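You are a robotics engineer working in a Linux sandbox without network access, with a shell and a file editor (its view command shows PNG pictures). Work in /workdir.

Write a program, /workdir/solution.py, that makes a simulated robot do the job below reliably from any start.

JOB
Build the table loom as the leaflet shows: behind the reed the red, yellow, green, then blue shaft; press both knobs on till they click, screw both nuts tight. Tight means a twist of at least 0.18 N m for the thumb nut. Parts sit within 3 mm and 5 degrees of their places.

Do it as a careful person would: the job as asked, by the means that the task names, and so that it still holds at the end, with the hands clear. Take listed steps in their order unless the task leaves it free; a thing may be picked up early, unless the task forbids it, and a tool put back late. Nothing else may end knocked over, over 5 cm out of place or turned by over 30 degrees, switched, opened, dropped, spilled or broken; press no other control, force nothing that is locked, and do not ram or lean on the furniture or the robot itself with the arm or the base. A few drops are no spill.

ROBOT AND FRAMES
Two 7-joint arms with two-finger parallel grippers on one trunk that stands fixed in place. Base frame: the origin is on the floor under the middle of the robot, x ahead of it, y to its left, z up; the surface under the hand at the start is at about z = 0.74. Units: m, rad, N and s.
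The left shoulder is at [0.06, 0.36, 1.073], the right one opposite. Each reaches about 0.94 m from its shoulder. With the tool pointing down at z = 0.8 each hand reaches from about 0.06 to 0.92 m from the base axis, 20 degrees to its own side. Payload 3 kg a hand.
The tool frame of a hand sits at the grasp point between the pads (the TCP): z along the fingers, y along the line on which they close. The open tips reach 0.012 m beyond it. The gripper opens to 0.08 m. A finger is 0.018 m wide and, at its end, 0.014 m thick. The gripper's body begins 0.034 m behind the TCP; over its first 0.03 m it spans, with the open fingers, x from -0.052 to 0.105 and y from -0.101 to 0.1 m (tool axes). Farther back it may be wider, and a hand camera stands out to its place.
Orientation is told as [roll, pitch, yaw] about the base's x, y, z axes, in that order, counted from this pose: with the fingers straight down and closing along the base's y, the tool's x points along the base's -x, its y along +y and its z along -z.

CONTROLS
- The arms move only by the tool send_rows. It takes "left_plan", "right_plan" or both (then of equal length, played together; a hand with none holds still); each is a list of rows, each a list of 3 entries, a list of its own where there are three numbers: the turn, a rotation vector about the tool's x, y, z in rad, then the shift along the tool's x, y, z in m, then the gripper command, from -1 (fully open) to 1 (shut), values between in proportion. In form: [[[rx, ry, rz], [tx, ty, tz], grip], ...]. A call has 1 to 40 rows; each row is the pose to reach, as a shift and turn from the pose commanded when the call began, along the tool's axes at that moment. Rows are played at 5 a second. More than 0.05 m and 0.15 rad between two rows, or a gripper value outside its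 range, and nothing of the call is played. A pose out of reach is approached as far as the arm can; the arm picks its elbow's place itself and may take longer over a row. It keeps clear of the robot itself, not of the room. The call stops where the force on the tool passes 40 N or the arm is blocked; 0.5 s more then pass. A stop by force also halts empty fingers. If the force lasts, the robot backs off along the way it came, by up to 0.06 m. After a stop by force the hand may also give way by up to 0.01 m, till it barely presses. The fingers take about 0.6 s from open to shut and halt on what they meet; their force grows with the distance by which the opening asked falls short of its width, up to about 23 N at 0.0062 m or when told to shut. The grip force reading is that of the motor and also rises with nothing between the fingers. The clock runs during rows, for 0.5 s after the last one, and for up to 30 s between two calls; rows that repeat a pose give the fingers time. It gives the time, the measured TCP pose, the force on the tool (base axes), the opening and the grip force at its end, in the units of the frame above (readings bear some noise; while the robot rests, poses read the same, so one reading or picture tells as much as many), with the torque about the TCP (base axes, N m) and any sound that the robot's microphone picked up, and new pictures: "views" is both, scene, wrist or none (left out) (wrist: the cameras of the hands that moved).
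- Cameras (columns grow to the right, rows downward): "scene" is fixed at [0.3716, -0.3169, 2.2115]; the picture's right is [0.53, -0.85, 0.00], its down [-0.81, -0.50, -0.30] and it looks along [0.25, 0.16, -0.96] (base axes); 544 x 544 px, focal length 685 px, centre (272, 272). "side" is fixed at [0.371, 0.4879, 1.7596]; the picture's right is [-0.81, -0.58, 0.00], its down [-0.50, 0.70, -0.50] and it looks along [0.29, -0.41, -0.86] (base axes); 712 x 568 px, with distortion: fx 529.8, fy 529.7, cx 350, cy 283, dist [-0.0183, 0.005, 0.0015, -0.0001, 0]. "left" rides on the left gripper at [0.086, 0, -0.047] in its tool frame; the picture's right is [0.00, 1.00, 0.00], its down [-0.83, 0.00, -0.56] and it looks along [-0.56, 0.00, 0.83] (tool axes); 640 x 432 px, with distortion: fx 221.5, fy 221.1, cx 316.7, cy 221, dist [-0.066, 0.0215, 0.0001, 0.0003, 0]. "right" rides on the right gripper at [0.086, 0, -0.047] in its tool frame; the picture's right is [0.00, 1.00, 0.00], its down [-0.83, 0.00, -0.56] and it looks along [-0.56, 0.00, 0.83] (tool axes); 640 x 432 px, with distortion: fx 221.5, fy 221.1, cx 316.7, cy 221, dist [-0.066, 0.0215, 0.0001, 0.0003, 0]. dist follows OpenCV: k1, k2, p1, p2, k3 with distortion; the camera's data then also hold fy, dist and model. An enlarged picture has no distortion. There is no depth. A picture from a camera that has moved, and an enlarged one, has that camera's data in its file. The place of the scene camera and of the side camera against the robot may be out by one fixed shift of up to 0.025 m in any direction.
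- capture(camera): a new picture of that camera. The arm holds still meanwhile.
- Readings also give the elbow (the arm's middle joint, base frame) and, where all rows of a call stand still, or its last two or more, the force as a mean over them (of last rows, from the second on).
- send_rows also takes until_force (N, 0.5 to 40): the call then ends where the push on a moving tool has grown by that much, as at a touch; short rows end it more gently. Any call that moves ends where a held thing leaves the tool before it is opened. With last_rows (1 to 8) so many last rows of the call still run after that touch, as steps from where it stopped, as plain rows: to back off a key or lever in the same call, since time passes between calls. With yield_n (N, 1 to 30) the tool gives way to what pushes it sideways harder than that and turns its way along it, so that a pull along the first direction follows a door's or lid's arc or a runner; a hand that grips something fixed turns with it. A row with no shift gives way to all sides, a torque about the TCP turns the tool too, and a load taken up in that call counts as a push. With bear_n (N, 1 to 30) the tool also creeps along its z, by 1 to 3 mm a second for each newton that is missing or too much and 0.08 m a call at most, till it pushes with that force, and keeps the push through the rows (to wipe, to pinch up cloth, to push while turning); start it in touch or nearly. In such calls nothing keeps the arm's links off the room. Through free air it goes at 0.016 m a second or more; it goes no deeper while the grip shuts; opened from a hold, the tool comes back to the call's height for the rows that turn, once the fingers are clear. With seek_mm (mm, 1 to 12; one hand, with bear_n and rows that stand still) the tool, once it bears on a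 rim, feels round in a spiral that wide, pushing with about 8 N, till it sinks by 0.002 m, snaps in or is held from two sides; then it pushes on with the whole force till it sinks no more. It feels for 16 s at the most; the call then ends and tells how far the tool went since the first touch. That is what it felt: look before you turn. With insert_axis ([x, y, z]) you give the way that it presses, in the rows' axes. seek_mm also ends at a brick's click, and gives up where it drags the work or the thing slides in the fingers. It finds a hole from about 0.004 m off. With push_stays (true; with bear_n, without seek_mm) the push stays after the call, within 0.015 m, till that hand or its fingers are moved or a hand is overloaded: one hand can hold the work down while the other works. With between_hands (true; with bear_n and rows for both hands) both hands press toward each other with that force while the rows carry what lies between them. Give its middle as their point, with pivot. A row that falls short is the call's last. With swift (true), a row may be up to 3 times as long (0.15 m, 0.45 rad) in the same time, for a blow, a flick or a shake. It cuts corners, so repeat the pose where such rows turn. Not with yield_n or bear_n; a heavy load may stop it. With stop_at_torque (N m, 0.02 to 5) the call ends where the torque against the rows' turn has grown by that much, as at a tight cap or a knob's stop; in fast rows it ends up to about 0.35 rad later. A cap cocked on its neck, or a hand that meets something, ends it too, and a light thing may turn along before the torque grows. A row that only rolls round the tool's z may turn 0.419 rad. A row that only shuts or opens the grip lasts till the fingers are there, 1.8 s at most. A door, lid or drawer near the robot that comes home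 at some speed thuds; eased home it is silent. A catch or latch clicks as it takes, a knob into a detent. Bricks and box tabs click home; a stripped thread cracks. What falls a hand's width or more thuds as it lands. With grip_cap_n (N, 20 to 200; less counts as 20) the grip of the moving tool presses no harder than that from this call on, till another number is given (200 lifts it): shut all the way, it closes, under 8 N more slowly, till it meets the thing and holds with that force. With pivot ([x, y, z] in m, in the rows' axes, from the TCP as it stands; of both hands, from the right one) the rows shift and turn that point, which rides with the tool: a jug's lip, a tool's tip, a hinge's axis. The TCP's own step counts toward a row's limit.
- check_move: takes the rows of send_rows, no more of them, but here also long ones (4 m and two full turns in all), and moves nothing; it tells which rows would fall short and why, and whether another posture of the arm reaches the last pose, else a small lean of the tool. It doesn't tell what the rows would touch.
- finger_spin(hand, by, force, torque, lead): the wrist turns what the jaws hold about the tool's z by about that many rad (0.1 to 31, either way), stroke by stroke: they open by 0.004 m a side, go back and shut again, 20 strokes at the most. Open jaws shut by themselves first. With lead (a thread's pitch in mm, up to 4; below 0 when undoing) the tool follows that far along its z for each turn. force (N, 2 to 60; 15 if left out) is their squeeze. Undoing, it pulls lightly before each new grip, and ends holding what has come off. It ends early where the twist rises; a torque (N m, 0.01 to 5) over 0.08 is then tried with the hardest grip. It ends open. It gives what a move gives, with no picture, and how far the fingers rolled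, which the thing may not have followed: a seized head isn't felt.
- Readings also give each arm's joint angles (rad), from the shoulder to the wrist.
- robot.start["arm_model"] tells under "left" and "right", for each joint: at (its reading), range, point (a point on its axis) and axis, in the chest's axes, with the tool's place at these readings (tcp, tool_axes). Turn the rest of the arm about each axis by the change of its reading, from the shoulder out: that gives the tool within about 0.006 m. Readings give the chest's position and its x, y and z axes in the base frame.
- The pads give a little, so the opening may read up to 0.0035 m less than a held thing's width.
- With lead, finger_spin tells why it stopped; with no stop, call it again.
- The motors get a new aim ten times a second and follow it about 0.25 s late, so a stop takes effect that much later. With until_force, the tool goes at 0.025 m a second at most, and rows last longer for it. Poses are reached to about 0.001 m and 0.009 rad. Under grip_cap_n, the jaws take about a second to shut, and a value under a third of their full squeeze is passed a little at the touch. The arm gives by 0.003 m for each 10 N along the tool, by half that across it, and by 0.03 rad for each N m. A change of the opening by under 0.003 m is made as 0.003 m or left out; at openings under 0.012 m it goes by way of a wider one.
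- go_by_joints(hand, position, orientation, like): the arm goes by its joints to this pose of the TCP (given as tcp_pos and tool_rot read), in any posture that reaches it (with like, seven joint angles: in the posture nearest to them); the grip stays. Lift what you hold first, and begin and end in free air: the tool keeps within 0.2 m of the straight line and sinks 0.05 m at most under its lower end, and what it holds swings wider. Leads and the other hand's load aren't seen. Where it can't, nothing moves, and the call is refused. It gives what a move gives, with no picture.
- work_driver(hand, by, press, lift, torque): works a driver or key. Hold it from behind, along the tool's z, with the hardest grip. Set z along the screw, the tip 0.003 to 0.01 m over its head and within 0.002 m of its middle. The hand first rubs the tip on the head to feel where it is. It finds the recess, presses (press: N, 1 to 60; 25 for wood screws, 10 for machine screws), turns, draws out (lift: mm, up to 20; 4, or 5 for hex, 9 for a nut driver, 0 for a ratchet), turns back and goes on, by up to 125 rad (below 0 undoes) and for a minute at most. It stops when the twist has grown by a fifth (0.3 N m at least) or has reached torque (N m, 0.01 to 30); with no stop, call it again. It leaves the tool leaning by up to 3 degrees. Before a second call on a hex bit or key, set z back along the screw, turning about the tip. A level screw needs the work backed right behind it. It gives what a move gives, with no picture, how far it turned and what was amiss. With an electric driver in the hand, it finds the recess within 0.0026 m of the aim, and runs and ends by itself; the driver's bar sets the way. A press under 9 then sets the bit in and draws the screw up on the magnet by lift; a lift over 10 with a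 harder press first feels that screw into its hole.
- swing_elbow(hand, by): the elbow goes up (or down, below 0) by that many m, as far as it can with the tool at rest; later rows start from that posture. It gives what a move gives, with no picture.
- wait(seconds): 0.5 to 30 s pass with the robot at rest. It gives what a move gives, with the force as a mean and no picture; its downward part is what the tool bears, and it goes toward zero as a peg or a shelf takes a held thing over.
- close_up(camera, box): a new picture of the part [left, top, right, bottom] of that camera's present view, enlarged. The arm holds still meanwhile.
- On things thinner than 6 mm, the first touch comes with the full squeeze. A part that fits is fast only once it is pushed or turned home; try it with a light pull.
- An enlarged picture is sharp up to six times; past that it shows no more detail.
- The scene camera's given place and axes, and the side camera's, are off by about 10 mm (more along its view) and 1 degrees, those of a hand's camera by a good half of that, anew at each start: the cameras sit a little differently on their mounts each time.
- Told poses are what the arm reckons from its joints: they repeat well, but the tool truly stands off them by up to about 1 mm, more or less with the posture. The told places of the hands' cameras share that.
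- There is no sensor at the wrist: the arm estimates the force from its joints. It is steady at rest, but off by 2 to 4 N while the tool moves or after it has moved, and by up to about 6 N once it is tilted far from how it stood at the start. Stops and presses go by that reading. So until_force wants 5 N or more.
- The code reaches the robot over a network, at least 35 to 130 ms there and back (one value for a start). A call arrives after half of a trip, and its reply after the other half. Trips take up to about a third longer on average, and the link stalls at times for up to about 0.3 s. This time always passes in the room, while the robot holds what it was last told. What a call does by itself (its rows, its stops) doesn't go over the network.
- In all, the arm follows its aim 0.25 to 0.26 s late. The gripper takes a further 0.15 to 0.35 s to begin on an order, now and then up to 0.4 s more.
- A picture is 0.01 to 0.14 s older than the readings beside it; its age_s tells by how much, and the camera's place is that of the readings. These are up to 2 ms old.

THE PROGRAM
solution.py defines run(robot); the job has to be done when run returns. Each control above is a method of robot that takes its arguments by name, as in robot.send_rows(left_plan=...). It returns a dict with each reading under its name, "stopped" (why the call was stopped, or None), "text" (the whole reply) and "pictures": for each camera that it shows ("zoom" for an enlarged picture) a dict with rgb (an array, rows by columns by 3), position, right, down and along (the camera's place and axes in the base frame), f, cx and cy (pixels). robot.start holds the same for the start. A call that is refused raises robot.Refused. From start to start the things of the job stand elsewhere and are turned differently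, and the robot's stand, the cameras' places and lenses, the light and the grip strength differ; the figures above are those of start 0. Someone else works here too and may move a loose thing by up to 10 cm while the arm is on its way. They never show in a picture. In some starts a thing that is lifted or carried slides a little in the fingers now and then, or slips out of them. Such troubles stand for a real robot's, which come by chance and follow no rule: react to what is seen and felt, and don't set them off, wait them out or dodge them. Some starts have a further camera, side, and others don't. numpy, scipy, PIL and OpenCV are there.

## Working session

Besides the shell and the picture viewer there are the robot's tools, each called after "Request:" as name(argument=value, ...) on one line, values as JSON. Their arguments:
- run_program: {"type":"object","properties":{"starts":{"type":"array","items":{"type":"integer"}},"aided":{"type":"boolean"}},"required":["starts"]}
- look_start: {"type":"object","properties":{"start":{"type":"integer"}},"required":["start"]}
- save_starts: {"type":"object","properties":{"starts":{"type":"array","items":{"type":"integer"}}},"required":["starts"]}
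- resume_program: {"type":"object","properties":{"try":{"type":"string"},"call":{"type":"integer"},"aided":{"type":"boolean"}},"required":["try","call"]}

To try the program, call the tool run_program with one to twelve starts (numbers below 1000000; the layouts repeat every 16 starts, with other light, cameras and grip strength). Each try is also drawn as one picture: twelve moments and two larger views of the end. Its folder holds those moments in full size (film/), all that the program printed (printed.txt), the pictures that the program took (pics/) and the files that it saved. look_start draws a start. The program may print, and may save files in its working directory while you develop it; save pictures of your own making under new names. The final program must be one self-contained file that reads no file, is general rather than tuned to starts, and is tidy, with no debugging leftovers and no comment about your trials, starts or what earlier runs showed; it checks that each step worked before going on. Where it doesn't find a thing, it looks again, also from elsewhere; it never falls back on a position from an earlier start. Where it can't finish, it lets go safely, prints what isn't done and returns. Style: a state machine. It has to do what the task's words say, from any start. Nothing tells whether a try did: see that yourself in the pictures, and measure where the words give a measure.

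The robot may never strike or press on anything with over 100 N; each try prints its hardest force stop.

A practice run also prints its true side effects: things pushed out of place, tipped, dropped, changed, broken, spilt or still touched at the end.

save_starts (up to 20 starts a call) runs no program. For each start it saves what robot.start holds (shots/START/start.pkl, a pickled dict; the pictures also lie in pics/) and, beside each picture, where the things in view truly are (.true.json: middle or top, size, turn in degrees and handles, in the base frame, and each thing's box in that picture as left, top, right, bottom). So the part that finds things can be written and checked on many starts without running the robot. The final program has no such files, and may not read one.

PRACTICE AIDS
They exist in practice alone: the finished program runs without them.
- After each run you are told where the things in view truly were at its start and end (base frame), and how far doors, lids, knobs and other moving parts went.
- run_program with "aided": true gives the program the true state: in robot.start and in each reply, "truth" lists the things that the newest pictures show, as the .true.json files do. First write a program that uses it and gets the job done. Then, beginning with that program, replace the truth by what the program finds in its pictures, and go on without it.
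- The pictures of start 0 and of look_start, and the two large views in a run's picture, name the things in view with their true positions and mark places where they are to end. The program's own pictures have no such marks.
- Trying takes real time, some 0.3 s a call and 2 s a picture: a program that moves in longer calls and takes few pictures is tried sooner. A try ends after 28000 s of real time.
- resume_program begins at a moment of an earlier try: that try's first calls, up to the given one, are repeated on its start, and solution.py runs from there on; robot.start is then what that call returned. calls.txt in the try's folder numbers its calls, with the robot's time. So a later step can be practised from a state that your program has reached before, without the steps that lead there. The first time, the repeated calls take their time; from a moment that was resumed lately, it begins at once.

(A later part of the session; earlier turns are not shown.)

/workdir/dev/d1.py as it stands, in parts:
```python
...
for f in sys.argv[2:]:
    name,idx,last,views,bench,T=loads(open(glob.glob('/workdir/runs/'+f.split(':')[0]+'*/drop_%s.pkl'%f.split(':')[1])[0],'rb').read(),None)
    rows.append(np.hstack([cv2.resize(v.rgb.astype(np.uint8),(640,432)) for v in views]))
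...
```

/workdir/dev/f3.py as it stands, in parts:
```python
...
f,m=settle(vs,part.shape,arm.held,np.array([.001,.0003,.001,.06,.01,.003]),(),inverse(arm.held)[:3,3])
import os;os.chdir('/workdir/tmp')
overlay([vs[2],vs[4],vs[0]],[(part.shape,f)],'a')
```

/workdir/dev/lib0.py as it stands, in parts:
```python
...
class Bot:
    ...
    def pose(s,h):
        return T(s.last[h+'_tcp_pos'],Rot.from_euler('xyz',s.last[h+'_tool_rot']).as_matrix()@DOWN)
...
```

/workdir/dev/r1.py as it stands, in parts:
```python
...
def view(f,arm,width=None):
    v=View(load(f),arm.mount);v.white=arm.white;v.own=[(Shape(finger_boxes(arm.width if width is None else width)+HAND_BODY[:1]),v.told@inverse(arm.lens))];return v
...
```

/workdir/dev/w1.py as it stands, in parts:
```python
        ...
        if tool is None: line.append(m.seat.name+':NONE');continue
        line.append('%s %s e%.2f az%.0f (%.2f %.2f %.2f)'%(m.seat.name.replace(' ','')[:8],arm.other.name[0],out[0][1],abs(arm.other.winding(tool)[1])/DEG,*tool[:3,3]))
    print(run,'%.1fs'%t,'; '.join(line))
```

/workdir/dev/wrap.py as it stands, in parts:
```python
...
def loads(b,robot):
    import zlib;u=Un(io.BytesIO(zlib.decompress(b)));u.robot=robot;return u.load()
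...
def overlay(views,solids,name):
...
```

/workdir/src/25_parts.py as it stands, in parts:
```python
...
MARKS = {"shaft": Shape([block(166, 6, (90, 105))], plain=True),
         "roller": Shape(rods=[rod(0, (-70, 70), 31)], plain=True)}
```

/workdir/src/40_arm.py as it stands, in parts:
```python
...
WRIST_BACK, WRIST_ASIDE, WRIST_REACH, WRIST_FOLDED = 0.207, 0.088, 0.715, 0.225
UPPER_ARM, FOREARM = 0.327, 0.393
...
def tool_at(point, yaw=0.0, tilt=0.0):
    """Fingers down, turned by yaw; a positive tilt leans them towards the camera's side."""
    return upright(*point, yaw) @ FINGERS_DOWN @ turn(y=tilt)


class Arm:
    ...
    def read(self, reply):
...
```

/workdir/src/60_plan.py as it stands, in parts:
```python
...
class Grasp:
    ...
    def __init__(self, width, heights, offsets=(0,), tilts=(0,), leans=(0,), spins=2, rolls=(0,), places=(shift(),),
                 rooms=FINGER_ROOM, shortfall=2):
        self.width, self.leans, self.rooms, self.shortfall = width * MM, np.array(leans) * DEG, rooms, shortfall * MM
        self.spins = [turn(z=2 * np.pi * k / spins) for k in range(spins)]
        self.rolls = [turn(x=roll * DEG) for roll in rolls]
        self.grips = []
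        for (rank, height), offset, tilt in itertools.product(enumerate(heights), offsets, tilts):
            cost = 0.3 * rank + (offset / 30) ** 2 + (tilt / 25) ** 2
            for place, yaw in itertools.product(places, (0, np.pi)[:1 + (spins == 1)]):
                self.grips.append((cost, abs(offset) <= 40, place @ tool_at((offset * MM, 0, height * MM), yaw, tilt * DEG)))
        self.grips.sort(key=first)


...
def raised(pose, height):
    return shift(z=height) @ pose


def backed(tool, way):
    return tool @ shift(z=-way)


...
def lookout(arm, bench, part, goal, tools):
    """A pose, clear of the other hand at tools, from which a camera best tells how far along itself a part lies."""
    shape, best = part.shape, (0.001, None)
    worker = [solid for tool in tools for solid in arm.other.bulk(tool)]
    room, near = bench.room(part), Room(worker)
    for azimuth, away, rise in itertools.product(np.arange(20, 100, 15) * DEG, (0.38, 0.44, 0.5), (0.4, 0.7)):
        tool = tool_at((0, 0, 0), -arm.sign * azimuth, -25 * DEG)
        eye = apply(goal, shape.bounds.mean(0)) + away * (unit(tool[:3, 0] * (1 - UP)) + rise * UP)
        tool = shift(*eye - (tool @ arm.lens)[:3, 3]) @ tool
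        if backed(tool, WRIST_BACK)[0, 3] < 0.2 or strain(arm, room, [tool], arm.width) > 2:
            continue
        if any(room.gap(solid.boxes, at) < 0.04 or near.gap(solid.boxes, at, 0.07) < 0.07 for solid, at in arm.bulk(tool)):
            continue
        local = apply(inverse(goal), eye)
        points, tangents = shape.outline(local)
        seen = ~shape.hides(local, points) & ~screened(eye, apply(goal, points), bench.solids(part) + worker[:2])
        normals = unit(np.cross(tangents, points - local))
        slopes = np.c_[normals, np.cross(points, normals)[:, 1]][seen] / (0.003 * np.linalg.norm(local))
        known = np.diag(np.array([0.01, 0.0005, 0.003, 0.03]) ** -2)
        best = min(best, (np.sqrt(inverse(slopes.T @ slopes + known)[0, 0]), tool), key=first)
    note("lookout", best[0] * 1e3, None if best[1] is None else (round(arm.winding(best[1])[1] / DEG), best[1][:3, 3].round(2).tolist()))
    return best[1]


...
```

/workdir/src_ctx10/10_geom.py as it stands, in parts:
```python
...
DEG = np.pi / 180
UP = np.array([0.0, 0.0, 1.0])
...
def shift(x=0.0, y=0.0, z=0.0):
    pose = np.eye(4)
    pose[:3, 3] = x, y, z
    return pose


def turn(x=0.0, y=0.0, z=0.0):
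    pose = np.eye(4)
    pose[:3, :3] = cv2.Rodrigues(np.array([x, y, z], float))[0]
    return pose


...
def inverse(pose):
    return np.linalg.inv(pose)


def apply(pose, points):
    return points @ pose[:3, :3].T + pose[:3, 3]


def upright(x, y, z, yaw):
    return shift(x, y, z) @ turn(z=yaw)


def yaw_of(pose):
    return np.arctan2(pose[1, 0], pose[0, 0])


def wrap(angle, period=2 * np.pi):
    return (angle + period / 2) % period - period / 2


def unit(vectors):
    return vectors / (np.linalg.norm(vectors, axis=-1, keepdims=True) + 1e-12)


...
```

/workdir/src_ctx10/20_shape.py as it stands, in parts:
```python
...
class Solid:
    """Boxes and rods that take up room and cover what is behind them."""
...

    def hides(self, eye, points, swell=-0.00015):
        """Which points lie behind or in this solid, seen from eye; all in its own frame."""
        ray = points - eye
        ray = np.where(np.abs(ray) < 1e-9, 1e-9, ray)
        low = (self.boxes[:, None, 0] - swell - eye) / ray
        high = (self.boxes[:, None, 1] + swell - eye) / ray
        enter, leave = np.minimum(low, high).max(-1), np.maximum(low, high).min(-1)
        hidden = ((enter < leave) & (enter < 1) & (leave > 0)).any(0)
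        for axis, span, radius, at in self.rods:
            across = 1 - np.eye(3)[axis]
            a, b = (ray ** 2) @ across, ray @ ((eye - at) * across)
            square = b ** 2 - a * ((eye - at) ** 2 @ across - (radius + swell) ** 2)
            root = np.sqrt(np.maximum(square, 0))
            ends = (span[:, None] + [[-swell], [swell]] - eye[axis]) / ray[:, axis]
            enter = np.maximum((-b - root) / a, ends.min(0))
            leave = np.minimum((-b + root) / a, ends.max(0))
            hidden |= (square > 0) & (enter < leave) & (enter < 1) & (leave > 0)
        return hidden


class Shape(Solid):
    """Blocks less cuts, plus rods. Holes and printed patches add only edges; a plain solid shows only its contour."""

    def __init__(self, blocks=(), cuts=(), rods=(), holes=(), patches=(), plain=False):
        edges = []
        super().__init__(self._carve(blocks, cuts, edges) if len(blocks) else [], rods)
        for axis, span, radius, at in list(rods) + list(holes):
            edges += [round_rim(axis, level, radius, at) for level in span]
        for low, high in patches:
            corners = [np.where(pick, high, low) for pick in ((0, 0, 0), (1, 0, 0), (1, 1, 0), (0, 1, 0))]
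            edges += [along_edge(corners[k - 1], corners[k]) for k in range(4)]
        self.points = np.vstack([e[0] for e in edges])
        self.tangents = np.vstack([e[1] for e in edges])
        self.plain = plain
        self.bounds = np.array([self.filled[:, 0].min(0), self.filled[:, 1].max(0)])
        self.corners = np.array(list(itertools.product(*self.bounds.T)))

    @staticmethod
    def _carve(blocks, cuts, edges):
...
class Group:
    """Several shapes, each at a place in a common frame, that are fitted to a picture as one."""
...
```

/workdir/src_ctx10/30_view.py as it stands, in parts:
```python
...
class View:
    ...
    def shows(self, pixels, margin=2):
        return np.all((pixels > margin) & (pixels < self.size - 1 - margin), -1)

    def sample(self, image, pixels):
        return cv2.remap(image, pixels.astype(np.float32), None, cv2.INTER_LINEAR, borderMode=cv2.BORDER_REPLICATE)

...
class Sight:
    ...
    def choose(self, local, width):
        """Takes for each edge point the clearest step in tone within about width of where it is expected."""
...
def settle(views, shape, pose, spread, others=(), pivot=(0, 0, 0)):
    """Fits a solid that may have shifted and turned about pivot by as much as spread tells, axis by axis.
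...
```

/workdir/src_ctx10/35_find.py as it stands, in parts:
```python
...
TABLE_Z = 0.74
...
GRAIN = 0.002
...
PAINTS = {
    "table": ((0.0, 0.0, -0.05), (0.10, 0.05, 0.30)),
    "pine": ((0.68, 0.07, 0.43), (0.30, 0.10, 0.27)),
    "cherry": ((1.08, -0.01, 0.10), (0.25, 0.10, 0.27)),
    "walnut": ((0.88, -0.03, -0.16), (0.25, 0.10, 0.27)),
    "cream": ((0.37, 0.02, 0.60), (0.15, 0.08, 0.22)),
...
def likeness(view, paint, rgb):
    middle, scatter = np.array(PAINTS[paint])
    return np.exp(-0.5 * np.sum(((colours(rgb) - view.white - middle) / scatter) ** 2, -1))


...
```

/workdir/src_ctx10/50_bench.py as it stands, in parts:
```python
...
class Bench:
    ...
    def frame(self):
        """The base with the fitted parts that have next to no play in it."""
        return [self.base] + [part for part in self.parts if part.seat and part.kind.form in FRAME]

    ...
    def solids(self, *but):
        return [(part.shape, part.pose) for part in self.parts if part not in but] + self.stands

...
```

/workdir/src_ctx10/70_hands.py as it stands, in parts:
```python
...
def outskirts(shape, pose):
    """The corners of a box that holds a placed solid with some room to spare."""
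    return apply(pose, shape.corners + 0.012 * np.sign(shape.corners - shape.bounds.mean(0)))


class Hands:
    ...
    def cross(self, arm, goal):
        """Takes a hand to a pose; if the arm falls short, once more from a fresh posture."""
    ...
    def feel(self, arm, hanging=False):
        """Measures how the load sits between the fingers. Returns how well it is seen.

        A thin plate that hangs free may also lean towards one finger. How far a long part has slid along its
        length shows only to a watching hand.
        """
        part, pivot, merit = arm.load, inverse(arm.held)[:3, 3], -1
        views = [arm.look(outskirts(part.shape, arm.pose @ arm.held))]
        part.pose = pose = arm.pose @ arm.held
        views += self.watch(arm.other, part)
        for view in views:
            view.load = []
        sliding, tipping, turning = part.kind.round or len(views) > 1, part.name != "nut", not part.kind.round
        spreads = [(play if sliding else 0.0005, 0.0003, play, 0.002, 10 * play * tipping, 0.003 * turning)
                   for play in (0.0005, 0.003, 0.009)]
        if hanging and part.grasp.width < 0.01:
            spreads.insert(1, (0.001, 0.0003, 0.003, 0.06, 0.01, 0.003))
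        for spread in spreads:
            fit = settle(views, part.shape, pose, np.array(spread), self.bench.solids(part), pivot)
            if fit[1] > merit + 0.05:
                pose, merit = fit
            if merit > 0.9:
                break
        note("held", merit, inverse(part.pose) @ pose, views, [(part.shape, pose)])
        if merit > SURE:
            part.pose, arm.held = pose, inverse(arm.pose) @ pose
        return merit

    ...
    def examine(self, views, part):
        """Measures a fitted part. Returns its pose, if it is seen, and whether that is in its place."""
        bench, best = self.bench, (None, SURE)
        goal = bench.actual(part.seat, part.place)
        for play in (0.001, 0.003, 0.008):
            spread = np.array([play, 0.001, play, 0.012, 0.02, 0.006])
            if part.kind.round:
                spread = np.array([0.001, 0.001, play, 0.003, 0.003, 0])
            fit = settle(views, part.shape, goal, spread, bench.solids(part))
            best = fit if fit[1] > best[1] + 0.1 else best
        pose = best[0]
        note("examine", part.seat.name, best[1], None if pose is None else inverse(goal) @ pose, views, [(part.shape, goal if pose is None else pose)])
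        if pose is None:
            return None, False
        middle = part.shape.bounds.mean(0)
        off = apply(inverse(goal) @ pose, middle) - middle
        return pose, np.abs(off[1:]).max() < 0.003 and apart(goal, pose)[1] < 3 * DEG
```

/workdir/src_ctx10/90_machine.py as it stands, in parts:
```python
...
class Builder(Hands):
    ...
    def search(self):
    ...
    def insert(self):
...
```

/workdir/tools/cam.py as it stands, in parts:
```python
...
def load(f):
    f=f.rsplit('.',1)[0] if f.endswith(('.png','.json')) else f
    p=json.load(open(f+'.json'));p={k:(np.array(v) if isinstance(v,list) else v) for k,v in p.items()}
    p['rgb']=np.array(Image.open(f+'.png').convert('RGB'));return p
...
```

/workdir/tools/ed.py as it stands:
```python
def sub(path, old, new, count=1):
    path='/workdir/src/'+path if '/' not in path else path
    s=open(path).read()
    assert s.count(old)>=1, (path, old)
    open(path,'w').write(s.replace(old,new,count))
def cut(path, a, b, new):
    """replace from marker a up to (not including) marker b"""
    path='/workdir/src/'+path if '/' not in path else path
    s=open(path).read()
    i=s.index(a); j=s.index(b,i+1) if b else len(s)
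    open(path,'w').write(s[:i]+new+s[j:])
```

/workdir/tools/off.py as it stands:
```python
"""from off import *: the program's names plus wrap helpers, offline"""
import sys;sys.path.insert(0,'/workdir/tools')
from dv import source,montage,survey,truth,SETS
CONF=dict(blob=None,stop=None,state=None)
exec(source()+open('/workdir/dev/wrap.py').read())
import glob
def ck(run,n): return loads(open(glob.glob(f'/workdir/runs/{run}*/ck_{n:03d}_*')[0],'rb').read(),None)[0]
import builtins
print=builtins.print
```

```bash
cd /workdir; cat > dev/j3.py <<'E'
import sys,re;sys.path.insert(0,'/workdir/tools')
from off import *
b=ck('046_start1010',20)
def wrist(arm,pose):
    axis=pose[:3,2];P=pose[:3,3]-WRIST_BACK*axis;elbow=arm.shoulder+UPPER_ARM*UP
    for _ in range(4):
        back=elbow-P;u=unit(back-axis*(back@axis));W=P+WRIST_ASIDE*u
        span=arm.shoulder-W;L=np.linalg.norm(span);ahead=span/L
        along=min(FOREARM,(L*L+FOREARM**2-UPPER_ARM**2)/(2*L))
        f=along*ahead+np.sqrt(FOREARM**2-along**2)*unit(UP-ahead*ahead[2]);elbow=W+f
    f=-unit(f);n=unit(np.cross(UP,-ahead));m=unit(np.cross(f,axis))
    q5=np.arctan2(np.cross(n,m)@f,n@m);bend=np.arccos(f@axis)
    q7=wrap(np.arctan2(u@pose[:3,1],u@pose[:3,0])+arm.sign*45*DEG)
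    return L,q5/DEG,bend/DEG,q7/DEG
if __name__=='__main__':
  res=pickle.load(open('runs/047_start1/level.pkl','rb'))
  out=[]
  for n,s,az,y,k,w,r in res:
    if n!='right': continue
    arm=b.arms[1]
    tool=upright(0.49,y,0.745,az*DEG)@turn(y=-90*DEG)@tool_at((0,0,0),s*90*DEG)
    L,q5,bend,q7=wrist(arm,tool);L2=wrist(arm,raised(backed(tool,.07),.2))[0]
    m=re.search(r'\(row (\d+): (.*?);',r)
    out.append((abs(q5),'%s s%2d az%3d y%.2f L%.2f/%.2f q5 %4.0f bend %3.0f q7 %4.0f w %4.0f %s'%('+' if r.startswith('every') else '-',s,az,y,L,L2,q5,bend,q7,w,m[2][:28] if m else '')))
  for o in sorted(out): print(o[1])
E
OMP_NUM_THREADS=1 python3 dev/j3.py
```

```text
+ s-1 az 60 y-0.75 L0.66/0.64 q5   66 bend 113 q7    4 w  -15 
- s 1 az 60 y-0.75 L0.66/0.64 q5   66 bend 113 q7 -176 w  165 joint 2, 7 at its end (1 is 
+ s 1 az-60 y0.05 L0.68/0.66 q5  -66 bend 115 q7  -92 w  -76 
- s-1 az-60 y0.05 L0.68/0.66 q5  -66 bend 115 q7   88 w  104 the arm would meet the robot
+ s 1 az-60 y-0.05 L0.60/0.57 q5  -66 bend 106 q7 -103 w  -71 
- s-1 az-60 y-0.05 L0.60/0.57 q5  -66 bend 106 q7   77 w  109 the arm would meet the robot
+ s 1 az 60 y-0.65 L0.59/0.56 q5   67 bend 104 q7 -165 w  160 
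+ s-1 az 60 y-0.65 L0.59/0.56 q5   67 bend 104 q7   15 w  -20 
+ s 1 az-60 y-0.15 L0.54/0.49 q5  -70 bend  99 q7 -111 w  -65 
- s-1 az-60 y-0.15 L0.54/0.49 q5  -70 bend  99 q7   69 w  115 the arm would meet the robot
+ s 1 az 60 y-0.55 L0.52/0.48 q5   72 bend  98 q7 -157 w  154 
+ s-1 az 60 y-0.55 L0.52/0.48 q5   72 bend  98 q7   23 w  -26 
- s 1 az-60 y0.15 L0.76/0.75 q5  -73 bend 125 q7  -73 w  -80 the arm is stretched
- s-1 az-60 y0.15 L0.76/0.75 q5  -73 bend 125 q7  107 w  100 the arm is stretched
- s 1 az 60 y-0.85 L0.74/0.73 q5   73 bend 124 q7  163 w  169 the arm is stretched
- s-1 az 60 y-0.85 L0.74/0.73 q5   73 bend 124 q7  -17 w  -11 the arm is stretched
+ s 1 az-60 y-0.25 L0.48/0.41 q5  -78 bend  93 q7 -119 w  -57 
- s-1 az-60 y-0.25 L0.48/0.41 q5  -78 bend  93 q7   61 w  123 the arm would meet the robot
+ s-1 az 60 y-0.45 L0.47/0.40 q5   80 bend  93 q7   30 w  -35 
- s 1 az 60 y-0.45 L0.47/0.40 q5   80 bend  93 q7 -150 w  145 joint 5, 7 at its end (1 is 
- s 1 az-30 y0.15 L0.66/0.61 q5  -84 bend  96 q7  -91 w  -53 the arm would meet the robot
- s-1 az-30 y0.15 L0.66/0.61 q5  -84 bend  96 q7   89 w  127 the arm would meet the robot
+ s-1 az 30 y-0.85 L0.64/0.59 q5   84 bend  95 q7    4 w  -38 
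- s 1 az 30 y-0.85 L0.64/0.59 q5   84 bend  95 q7 -176 w  142 joint 2, 7 at its end (1 is 
+ s 1 az-30 y0.05 L0.58/0.52 q5  -86 bend  92 q7 -103 w  -49 
- s-1 az-30 y0.05 L0.58/0.52 q5  -86 bend  92 q7   77 w  131 the arm would meet the robot
+ s-1 az 30 y-0.75 L0.57/0.51 q5   87 bend  92 q7   15 w  -42 
- s 1 az 30 y-0.75 L0.57/0.51 q5   87 bend  92 q7 -165 w  138 joint 2, 7 at its end (1 is 
+ s 1 az-60 y-0.35 L0.43/0.35 q5  -90 bend  90 q7 -125 w  -45 
- s-1 az-60 y-0.35 L0.43/0.35 q5  -90 bend  90 q7   55 w  135 joint 5, 6 at its end (1 is 
+ s 1 az-30 y-0.05 L0.51/0.44 q5  -91 bend  90 q7 -113 w  -44 
- s-1 az-30 y-0.05 L0.51/0.44 q5  -91 bend  90 q7   67 w  136 the arm would meet the robot
+ s-1 az 30 y-0.65 L0.50/0.42 q5   93 bend  89 q7   25 w  -47 
- s 1 az 30 y-0.65 L0.50/0.42 q5   93 bend  89 q7 -155 w  133 joint 2, 7 at its end (1 is 
+ s-1 az 60 y-0.35 L0.43/0.33 q5   93 bend  90 q7   36 w  -48 
- s 1 az 60 y-0.35 L0.43/0.33 q5   93 bend  90 q7 -144 w  132 joint 4, 7 at its end (1 is 
+ s 1 az-30 y-0.15 L0.45/0.36 q5  -99 bend  88 q7 -122 w  -36 
- s-1 az-30 y-0.15 L0.45/0.36 q5  -99 bend  88 q7   58 w  144 joint 2, 7 at its end (1 is 
+ s-1 az 30 y-0.55 L0.44/0.34 q5  101 bend  88 q7   34 w  -55 
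- s 1 az 30 y-0.55 L0.44/0.34 q5  101 bend  88 q7 -146 w  125 joint 5, 6 at its end (1 is 
+ s 1 az-60 y-0.45 L0.41/0.29 q5 -105 bend  88 q7 -129 w  -30 
- s-1 az-60 y-0.45 L0.41/0.29 q5 -105 bend  88 q7   51 w  150 joint 5, 6 at its end (1 is 
+ s-1 az 60 y-0.25 L0.41/0.29 q5  108 bend  88 q7   40 w  -63 
- s 1 az 60 y-0.25 L0.41/0.29 q5  108 bend  88 q7 -140 w  117 the arm would meet the robot
+ s 1 az-30 y-0.25 L0.40/0.28 q5 -110 bend  88 q7 -130 w  -25 
- s-1 az-30 y-0.25 L0.40/0.28 q5 -110 bend  88 q7   50 w  155 joint 2, 7 at its end (1 is 
- s 1 az  0 y0.15 L0.58/0.48 q5 -112 bend  77 q7 -106 w  -21 the arm would meet the robot
- s-1 az  0 y0.15 L0.58/0.48 q5 -112 bend  77 q7   74 w  159 
+ s-1 az 30 y-0.45 L0.39/0.27 q5  113 bend  89 q7   42 w  -67 
- s 1 az 30 y-0.45 L0.39/0.27 q5  113 bend  89 q7 -138 w  113 joint 4, 7 at its end (1 is 
+ s-1 az  0 y-0.85 L0.56/0.47 q5  113 bend  78 q7   19 w  -69 
- s 1 az  0 y-0.85 L0.56/0.47 q5  113 bend  78 q7 -161 w  111 joint 5, 6 at its end (1 is 
- s 1 az  0 y0.05 L0.51/0.40 q5 -119 bend  80 q7 -117 w  -16 the arm would meet the robot
- s-1 az  0 y0.05 L0.51/0.40 q5 -119 bend  80 q7   63 w  164 
+ s-1 az  0 y-0.75 L0.49/0.38 q5  120 bend  80 q7   29 w  -75 
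- s 1 az  0 y-0.75 L0.49/0.38 q5  120 bend  80 q7 -151 w  105 joint 2, 6 at its end (1 is 
+ s 1 az-60 y-0.55 L0.40/0.27 q5 -122 bend  88 q7 -131 w  -13 
- s-1 az-60 y-0.55 L0.40/0.27 q5 -122 bend  88 q7   49 w  167 joint 5, 6 at its end (1 is 
+ s 1 az-30 y-0.35 L0.37/0.22 q5 -125 bend  91 q7 -136 w   -9 
- s-1 az-30 y-0.35 L0.37/0.22 q5 -125 bend  91 q7   44 w  171 the arm would meet the robot
+ s-1 az 60 y-0.15 L0.40/0.27 q5  126 bend  87 q7   41 w  -80 
- s 1 az 60 y-0.15 L0.40/0.27 q5  126 bend  87 q7 -139 w  100 joint 4 at its end (1 is at 
- s 1 az  0 y-0.05 L0.44/0.32 q5 -126 bend  83 q7 -126 w   -9 the arm would meet the robot
- s-1 az  0 y-0.05 L0.44/0.32 q5 -126 bend  83 q7   54 w  171 
+ s-1 az  0 y-0.65 L0.43/0.30 q5  128 bend  84 q7   38 w  -83 
- s 1 az  0 y-0.65 L0.43/0.30 q5  128 bend  84 q7 -142 w   97 joint 2, 5 at its end (1 is 
+ s-1 az 30 y-0.35 L0.36/0.21 q5  129 bend  92 q7   47 w  -85 
- s 1 az 30 y-0.35 L0.36/0.21 q5  129 bend  92 q7 -133 w   95 the arm would meet the robot
- s 1 az  0 y-0.15 L0.39/0.24 q5 -137 bend  88 q7 -133 w    2 the arm would meet the robot
- s-1 az  0 y-0.15 L0.39/0.24 q5 -137 bend  88 q7   47 w -178 
+ s 1 az-60 y-0.65 L0.42/0.28 q5 -139 bend  85 q7 -130 w    4 
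- s-1 az-60 y-0.65 L0.42/0.28 q5 -139 bend  85 q7   50 w -176 joint 2 at its end (1 is at 
+ s-1 az  0 y-0.55 L0.38/0.23 q5  140 bend  90 q7   45 w  -95 
- s 1 az  0 y-0.55 L0.38/0.23 q5  140 bend  90 q7 -135 w   85 the arm would meet the robot
+ s-1 az 60 y-0.05 L0.42/0.28 q5  143 bend  84 q7   40 w  -97 
- s 1 az 60 y-0.05 L0.42/0.28 q5  143 bend  84 q7 -140 w   83 joint 4 at its end (1 is at 
- s 1 az-30 y-0.45 L0.35/0.19 q5 -146 bend  94 q7 -138 w   12 the arm would meet the robot
- s-1 az-30 y-0.45 L0.35/0.19 q5 -146 bend  94 q7   42 w -168 joint 4 at its end (1 is at 
+ s-1 az 30 y-0.25 L0.35/0.19 q5  151 bend  95 q7   48 w -106 
- s 1 az 30 y-0.25 L0.35/0.19 q5  151 bend  95 q7 -132 w   74 the arm would meet the robot
+ s 1 az 30 y0.15 L0.53/0.40 q5 -151 bend  68 q7 -123 w   17 
- s-1 az 30 y0.15 L0.53/0.40 q5 -151 bend  68 q7   57 w -163 joint 5 at its end (1 is at 
- s 1 az  0 y-0.25 L0.35/0.18 q5 -153 bend  95 q7 -138 w   19 joint 4 at its end (1 is at 
- s-1 az  0 y-0.25 L0.35/0.18 q5 -153 bend  95 q7   42 w -161 joint 4 at its end (1 is at 
+ s-1 az-30 y-0.85 L0.51/0.39 q5  153 bend  70 q7   35 w -108 
- s 1 az-30 y-0.85 L0.51/0.39 q5  153 bend  70 q7 -145 w   72 joint 2, 5 at its end (1 is 
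+ s 1 az-60 y-0.75 L0.45/0.32 q5 -153 bend  78 q7 -129 w   18 
- s-1 az-60 y-0.75 L0.45/0.32 q5 -153 bend  78 q7   51 w -162 joint 5 at its end (1 is at 
+ s-1 az 60 y0.05 L0.46/0.33 q5  156 bend  76 q7   39 w -110 
- s 1 az 60 y0.05 L0.46/0.33 q5  156 bend  76 q7 -141 w   70 joint 5 at its end (1 is at 
- s 1 az  0 y-0.45 L0.34/0.18 q5  157 bend  97 q7 -132 w   67 the arm would meet the robot
- s-1 az  0 y-0.45 L0.34/0.18 q5  157 bend  97 q7   48 w -113 the arm would meet the robot
+ s 1 az 30 y0.05 L0.46/0.33 q5 -160 bend  76 q7 -130 w   24 
- s-1 az 30 y0.05 L0.46/0.33 q5 -160 bend  76 q7   50 w -156 joint 5 at its end (1 is at 
+ s-1 az-30 y-0.75 L0.45/0.31 q5  162 bend  78 q7   41 w -116 
- s 1 az-30 y-0.75 L0.45/0.31 q5  162 bend  78 q7 -139 w   64 joint 2, 5 at its end (1 is 
+ s 1 az-60 y-0.85 L0.51/0.38 q5 -164 bend  69 q7 -129 w   29 
- s-1 az-60 y-0.85 L0.51/0.38 q5 -164 bend  69 q7   51 w -151 joint 5 at its end (1 is at 
+ s-1 az 60 y0.15 L0.52/0.40 q5  165 bend  67 q7   39 w -120 
- s 1 az 60 y0.15 L0.52/0.40 q5  165 bend  67 q7 -141 w   60 joint 5 at its end (1 is at 
- s 1 az-30 y-0.55 L0.36/0.20 q5 -169 bend  93 q7 -136 w   34 the arm would meet the robot
- s-1 az-30 y-0.55 L0.36/0.20 q5 -169 bend  93 q7   44 w -146 the arm would meet the robot
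- s 1 az 30 y-0.05 L0.40/0.26 q5 -171 bend  85 q7 -134 w   36 joint 5 at its end (1 is at 
- s-1 az 30 y-0.05 L0.40/0.26 q5 -171 bend  85 q7   46 w -144 joint 5 at its end (1 is at 
- s 1 az 30 y-0.15 L0.36/0.21 q5  173 bend  92 q7 -135 w   52 joint 4 at its end (1 is at 
- s-1 az 30 y-0.15 L0.36/0.21 q5  173 bend  92 q7   45 w -128 the arm would meet the robot
- s 1 az-30 y-0.65 L0.39/0.25 q5  173 bend  87 q7 -135 w   52 joint 5 at its end (1 is at 
- s-1 az-30 y-0.65 L0.39/0.25 q5  173 bend  87 q7   45 w -128 joint 5, 6 at its end (1 is 
- s 1 az  0 y-0.35 L0.33/0.16 q5 -177 bend 100 q7 -135 w   42 the arm would meet the robot
- s-1 az  0 y-0.35 L0.33/0.16 q5 -177 bend 100 q7   45 w -138 joint 4 at its end (1 is at 
```

```bash
cd /workdir; python3 - <<'E'
import sys;sys.path.insert(0,'tools')
from ed import *
cut('20_shape.py','    def hides(self, eye, points, swell','class Shape','''    def depth(self, eye, points, swell=-0.00015):
        """At what share of the way from eye to each point this solid is met, if at all; all in its own frame."""
        ray = points - eye
        ray = np.where(np.abs(ray) < 1e-9, 1e-9, ray)
        low = (self.boxes[:, None, 0] - swell - eye) / ray
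        high = (self.boxes[:, None, 1] + swell - eye) / ray
        enter, leave = np.minimum(low, high).max(-1), np.maximum(low, high).min(-1)
        first = np.where((enter < leave) & (leave > 0), enter, np.inf).min(0, initial=np.inf)
        for axis, span, radius, at in self.rods:
            across = 1 - np.eye(3)[axis]
            a, b = (ray ** 2) @ across, ray @ ((eye - at) * across)
            square = b ** 2 - a * ((eye - at) ** 2 @ across - (radius + swell) ** 2)
            root = np.sqrt(np.maximum(square, 0))
            ends = (span[:, None] + [[-swell], [swell]] - eye[axis]) / ray[:, axis]
            enter = np.maximum((-b - root) / a, ends.min(0))
            leave = np.minimum((-b + root) / a, ends.max(0))
            first = np.minimum(first, np.where((square > 0) & (enter < leave) & (leave > 0), enter, np.inf))
        return first

    def hides(self, eye, points, swell=-0.00015):
        """Which points lie behind or in this solid, seen from eye."""
        return self.depth(eye, points, swell) < 1


''')
sub('20_shape.py','''        self.corners = np.array(list(itertools.product(*self.bounds.T)))
''','''        self.corners = np.array(list(itertools.product(*self.bounds.T)))
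        self.middle = self.bounds.mean(0)
''')
sub('20_shape.py','first = np.where((enter','met = np.where((enter')
sub('20_shape.py','first = np.minimum(first,','met = np.minimum(met,')
sub('20_shape.py','return first','return met')
sub('60_plan.py','apply(goal, shape.bounds.mean(0))','apply(goal, shape.middle)')
sub('70_hands.py','shape.corners - shape.bounds.mean(0)','shape.corners - shape.middle')
sub('70_hands.py','middle = part.shape.bounds.mean(0)','middle = part.shape.middle')
E
cat > src/55_trace.py <<'E'
# ---------------------------------------------------------------- finding a part that lies anyhow

COARSE = 3
QUARTER_TURNS = [turn(*vector) for vector in Rotation.create_group("O").as_rotvec()]


class Skin:
    """Points on the box round a part, with their normals, the areas they stand for and whether they have its paint."""

    def __init__(self, kind, dice, count=130):
        shape, size = kind.shape, np.ptp(kind.shape.bounds, axis=0)
        faces = np.tile(size.prod() / size, 2)
        normals = np.vstack([np.eye(3), -np.eye(3)])[dice.choice(6, 4000, p=faces / faces.sum())]
        points = shape.middle + size * np.where(normals, normals / 2, dice.uniform(-0.5, 0.5, normals.shape))
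        painted = MARKS.get(kind.form, shape).hides(shape.middle + 9 * UP, points, 0.002)
        painted &= np.any([np.all((points > low - 0.004) & (points < high + 0.004), 1)
                           for low, high in MARKS.get(kind.form, shape).filled], 0)
        groups = [np.flatnonzero(painted == flag) for flag in (False, True)]
        chosen = np.concatenate([group[:count] for group in groups])
        self.points, self.normals, self.painted = points[chosen], normals[chosen], painted[chosen].astype(int)
        self.areas = np.array([len(group) / max(1, len(group[:count])) for group in groups])[self.painted]
        self.areas *= faces.sum() / len(points)


class Clues:
    """Where a view differs from what is known of the bench, and where it shows a lost part's paint instead."""

    def __init__(self, view, bench, lost):
        self.view, eye = view, view.pose[:3, 3]
        rgb = cv2.blur(view.rgb, (COARSE, COARSE))[::COARSE, ::COARSE]
        pixels = COARSE * np.moveaxis(np.indices(rgb.shape[:2])[::-1], 0, -1)
        self.rays = np.dstack([(pixels - view.centre) / view.focal, np.ones(rgb.shape[:2])]) @ view.pose[:3, :3].T
        scene = [(*bench.table, "table")] + [(*stand, "pine") for stand in bench.stands]
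        plain = len(scene)
        scene += [(Solid(part.shape.bounds) if part.grasp.thin else part.shape, part.pose, part.kind.paint)
                  for part in bench.parts if part is not lost] + [(*solid, "black") for solid in view.own]
        ends = eye + self.rays.reshape(-1, 3)
        depths = np.array([shape.depth(apply(inverse(pose), eye), apply(inverse(pose), ends)) for shape, pose, _ in scene])
        self.depth, nearest = depths.min(0).reshape(rgb.shape[:2]), depths.argmin(0).reshape(rgb.shape[:2])
        cell = (eye + self.rays * np.minimum(self.depth, 9)[..., None])[..., :2] - bench.bounds[0]
        known = (nearest > 0) | (view.sample(np.pad(bench.free, 1).astype(np.float32), cell[..., ::-1] / GRAIN + 1) > 0.5)
        like = {paint: np.minimum(4 * likeness(view, paint, rgb), 1) for paint in PAINTS}
        usual = np.take_along_axis(np.array([like[paint] for _, _, paint in scene]), nearest[None], 0)[0]
        self.maps = known * np.array([0.5 * (0.8 - usual) * (nearest < plain), like[lost.kind.paint] - usual])

    def score(self, skin, poses):
        """How much of the picture that speaks for the part each of the poses covers, less what speaks against it."""
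        local = (inverse(self.view.pose) @ poses).astype(np.float32)
        turns = local[:, :3, :3].transpose(0, 2, 1)
        seen = skin.points.astype(np.float32) @ turns + local[:, None, :3, 3]
        eyes = -(turns @ local[:, :3, 3:])[..., 0]
        facing = np.maximum(eyes @ skin.normals.T - np.sum(skin.points * skin.normals, 1), 0) / seen[..., 2] ** 3
        pixels = self.view.pixel(seen)
        column, row = np.moveaxis(np.clip(pixels, 0, self.view.size - COARSE) / COARSE + 0.5, -1, 0).astype(int)
        visible = self.view.shows(pixels) & (seen[..., 2] < self.depth[row, column] + 0.004)
        return (facing * visible * self.maps[skin.painted, row, column]) @ skin.areas

    def guesses(self, skin, shape, dice, count):
        """Poses in which the part might have come to rest, each with one point of it at a telling pixel."""
        point = dice.integers(len(skin.points), size=count)
        telling = np.maximum(self.maps.reshape(2, -1) - 0.2, 1e-9)
        pixel = np.choose(skin.painted[point], [dice.choice(len(chance), count, p=chance / chance.sum()) for chance in telling])
        roll = np.where(dice.random(count) < 0.6, dice.choice([-90, 0, 90], count), dice.uniform(-110, 110, count))
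        poses = np.tile(np.eye(4), (count, 1, 1))
        poses[:, :3, :3] = Rotation.from_euler("xz", np.c_[roll, dice.uniform(0, 360, count)], degrees=True).as_matrix()
        offsets = np.einsum("nij,nj->ni", poses[:, :3, :3], skin.points[point])
        support = TABLE_Z + np.minimum(0.025 * dice.exponential(size=count) ** 2, 0.2) * (dice.random(count) < 0.6)
        heights = support + offsets[:, 2] - (poses[:, 2, :3] @ shape.corners.T).min(1)
        eye, rays = self.view.pose[:3, 3], self.rays.reshape(-1, 3)[pixel]
        poses[:, :3, 3] = eye + rays * ((heights - eye[2]) / rays[:, 2])[:, None] - offsets
        return poses


def climb(score, shape, poses, dice, steps, fewest):
    """Improves poses by chance trials of the given sizes, and drops the poorest. Returns scores and poses, best first."""
    lever = np.maximum(np.roll(np.ptp(shape.bounds, axis=0), 1), np.roll(np.ptp(shape.bounds, axis=0), 2)) / 2
    scores = score(poses)
    for step in steps:
        best = np.argsort(-scores)[:max(fewest, min(400, int(0.85 * len(scores))))]
        scores, poses, tries = scores[best], poses[best], max(4, 600 // len(best))
        sixes = step * dice.normal(size=(len(best) * tries, 6)) * (dice.random((len(best) * tries, 6)) < 0.4)
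        changes = np.tile(np.eye(4), (len(sixes), 1, 1))
        changes[:, :3, :3], changes[:, :3, 3] = Rotation.from_rotvec(sixes[:, 3:] / lever).as_matrix(), sixes[:, :3]
        trials = np.repeat(poses, tries, 0) @ shift(*shape.middle) @ changes @ shift(*-shape.middle)
        trials[:, 2, 3] = np.maximum(trials[:, 2, 3], TABLE_Z - (trials[:, 2, :3] @ shape.corners.T).min(1))
        trials = np.concatenate([poses[:, None], trials.reshape(-1, tries, 4, 4)], 1)
        outcomes = np.c_[scores, score(trials[:, 1:].reshape(-1, 4, 4)).reshape(-1, tries)]
        scores, poses = outcomes.max(1), trials[np.arange(len(best)), outcomes.argmax(1)]
    order = np.argsort(-scores)
    return scores[order], poses[order]


def plainly(kind, pose):
    """Among the poses that are the same for a turned part, the one that is most nearly upright."""
    up = pose[2, :3]
    if kind.form == "roller":
        return pose @ turn(x=-np.arctan2(up[1], up[2]))
    return pose @ turn(z=-np.arctan2(up[0], up[1])) if kind.round else pose


def settle_anyhow(views, shape, pose, others, play):
    """Fits a solid that need not stand upright. Returns its pose and how well its edges agree."""
    level = upright(*apply(pose, shape.middle), yaw_of(pose))
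    group = Group([(shape, inverse(level) @ pose)])
    length, width, height = np.abs(group.corners).max(0)
    spread = play * np.array([1, 1, 0.5, 0.5 / max(width, height), 0.5 / length, 0.9 / max(length, width)])
    fit, merit = settle(views, group, level, spread, others)
    return fit @ inverse(level) @ pose, merit


def trace(views, bench, part, dice):
    """The likeliest pose of a lost part, in whatever attitude, and its merit from 0 to 1."""
    kind, shape, skin = part.kind, part.shape, Skin(part.kind, dice)
    clues = [Clues(view, bench, part) for view in views]

    def score(poses):
        return np.concatenate([sum(clue.score(skin, some) for clue in clues)
                               for some in np.array_split(poses, 1 + len(poses) // 1000)])

    poses = np.vstack([clue.guesses(skin, shape, dice, 24000 // len(clues)) for clue in clues])
    scores, poses = climb(score, shape, poses, dice, np.geomspace(0.015, 0.002, 30), 10)
    turned = poses[0] @ shift(*shape.middle) @ QUARTER_TURNS @ shift(*-shape.middle)
    scores, poses = climb(score, shape, np.vstack([turned, poses]), dice, np.geomspace(0.005, 0.001, 12), 34)
    fits, tried = [], []
    for value, pose in zip(scores, poses):
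        pose = plainly(kind, pose)
        axes = pose[:3, 2:3] if kind.round else pose[:3, [0, 2] if kind.flips else [2]]
        axes = np.r_[axes.ravel(), 30 * apply(pose, shape.middle)]
        if value > 0.7 * scores[0] > 0 and len(tried) < 8 and all(np.linalg.norm(axes - known) > 0.4 for known in tried):
            tried.append(axes)
            for play in (0.004, 0.002):
                pose, _ = settle_anyhow(views, shape, pose, bench.solids(part), play)
            agreed = np.mean([settle_anyhow([view], shape, pose, bench.solids(part), 0.001)[1] for view in views])
            fits.append((agreed, value / scores[0], score(pose[None])[0] / scores[0], plainly(kind, pose)))
    return fits, clues
E
python3 - <<'E'
import sys;sys.path.insert(0,'/workdir/tools')
from ed import *
sub('60_plan.py','''        self.spins = [turn''','''        self.thin = width < 10
        self.spins = [turn''')
sub('70_hands.py','if hanging and part.grasp.width < 0.01:','if hanging and part.grasp.thin:')
E
cat > dev/d3.py <<'E'
import sys;sys.path.insert(0,'/workdir/tools')
from off import *
CASES='046_start1013:789 046_start1012:1264 046_start1011:498 041:04 041:08 041:11 041:16 041:07 041:00 041:02 041:03 041:05 041:12 041:13 041:14 041:18 043_start1006:307 043_start1006:833 044_start1009:176 044_start1009:1855 044_start1009:2245 045_start1010:573 046_start1010:828 046_start1011:065 046_start1012:371'.split()
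def case(f):
    name,idx,last,views,bench,T=loads(open(glob.glob('/workdir/runs/'+f.split(':')[0]+'*/drop_%s.pkl'%f.split(':')[1])[0],'rb').read(),None)
    for v in views:
        if not hasattr(v,'own') or not isinstance(v.own,list): v.own=[]
        v.load=[]
    bench.table=(Shape([bench.table[0].bounds]),np.eye(4))
    part=bench.parts[idx];part.pose=last
    return part,views,bench
def told(shape,p): return '%s yaw %4.0f up %s'%(' '.join('%.3f'%x for x in apply(p,shape.middle)),yaw_of(p)/DEG,' '.join('%5.2f'%x for x in p[2,:3]))
if __name__=='__main__':
  for f in sys.argv[1:] or CASES:
    part,views,bench=case(f);t=time.time()
    fits,clues=trace(views,bench,part,np.random.default_rng(1))
    print(f,part.name,'%.0fs'%(time.time()-t))
    for a,v,v2,p in fits: print('    %.2f %.2f %.2f'%(a,v,v2),told(part.shape,p))
    if fits:
        os.chdir('/workdir/tmp') if (os:=__import__('os')) else 0
        overlay(views,[(part.shape,max(fits,key=lambda f:f[0]+f[2])[3])],'t_'+f.replace(':','_'))
    Image.fromarray((np.vstack([np.hstack([c.maps[k] for c in clues]) for k in (0,1)])*127+128).astype(np.uint8)).save('/workdir/tmp/m_'+f.replace(':','_')+'.png')
E
OMP_NUM_THREADS=1 python3 dev/d3.py 046_start1013:789 046_start1012:1264 046_start1011:498 041:04 041:08 041:11 041:16
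```

```text
046_start1013:789 reed 4s
    0.29 1.00 -0.00 0.753 -0.542 1.007 yaw   74 up  0.01 -0.27  0.96
046_start1012:1264 reed 5s
    0.25 1.00 -0.00 0.683 -0.491 1.009 yaw  -24 up  0.00 -0.00  1.00
046_start1011:498 beam 5s
    0.30 1.00 0.89 0.776 0.089 0.751 yaw   -1 up -0.00  0.96  0.28
    0.41 0.98 0.92 0.751 0.090 0.751 yaw   -1 up  0.00  0.96  0.28
    0.39 0.98 0.90 0.755 0.094 0.751 yaw   -1 up  0.01  0.96 -0.27
    0.81 0.97 0.90 0.754 0.092 0.747 yaw  179 up -0.00  1.00  0.04
    0.37 0.96 0.84 0.771 0.090 0.751 yaw  179 up  0.00  0.96 -0.27
    0.34 0.94 0.79 0.771 0.089 0.757 yaw  179 up  0.00  0.93  0.38
    0.26 0.90 0.79 0.772 0.089 0.757 yaw  179 up -0.00  0.75 -0.66
041:04 cloth roller 6s
    0.58 1.00 0.61 0.587 -0.363 0.764 yaw  -89 up -0.02  0.00  1.00
    0.34 0.95 0.67 0.588 -0.357 0.768 yaw   89 up -0.00 -0.00  1.00
041:08 red shaft 5s
    0.00 1.00 0.00 0.675 -0.414 1.009 yaw  114 up  0.94  0.30  0.16
041:11 post 5s
    0.18 1.00 -0.00 0.818 -0.435 1.025 yaw -109 up -0.04  0.59  0.81
041:16 reed cap 3s
    0.11 1.00 1.02 0.767 0.325 1.020 yaw   15 up -0.02  0.11 -0.99
    0.13 0.93 0.32 0.765 0.336 1.003 yaw   21 up -0.00  0.26  0.97
    0.16 0.76 0.53 0.800 0.297 0.982 yaw  146 up -0.03  0.98  0.19<string>:1171: RuntimeWarning: invalid value encountered in divide
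```

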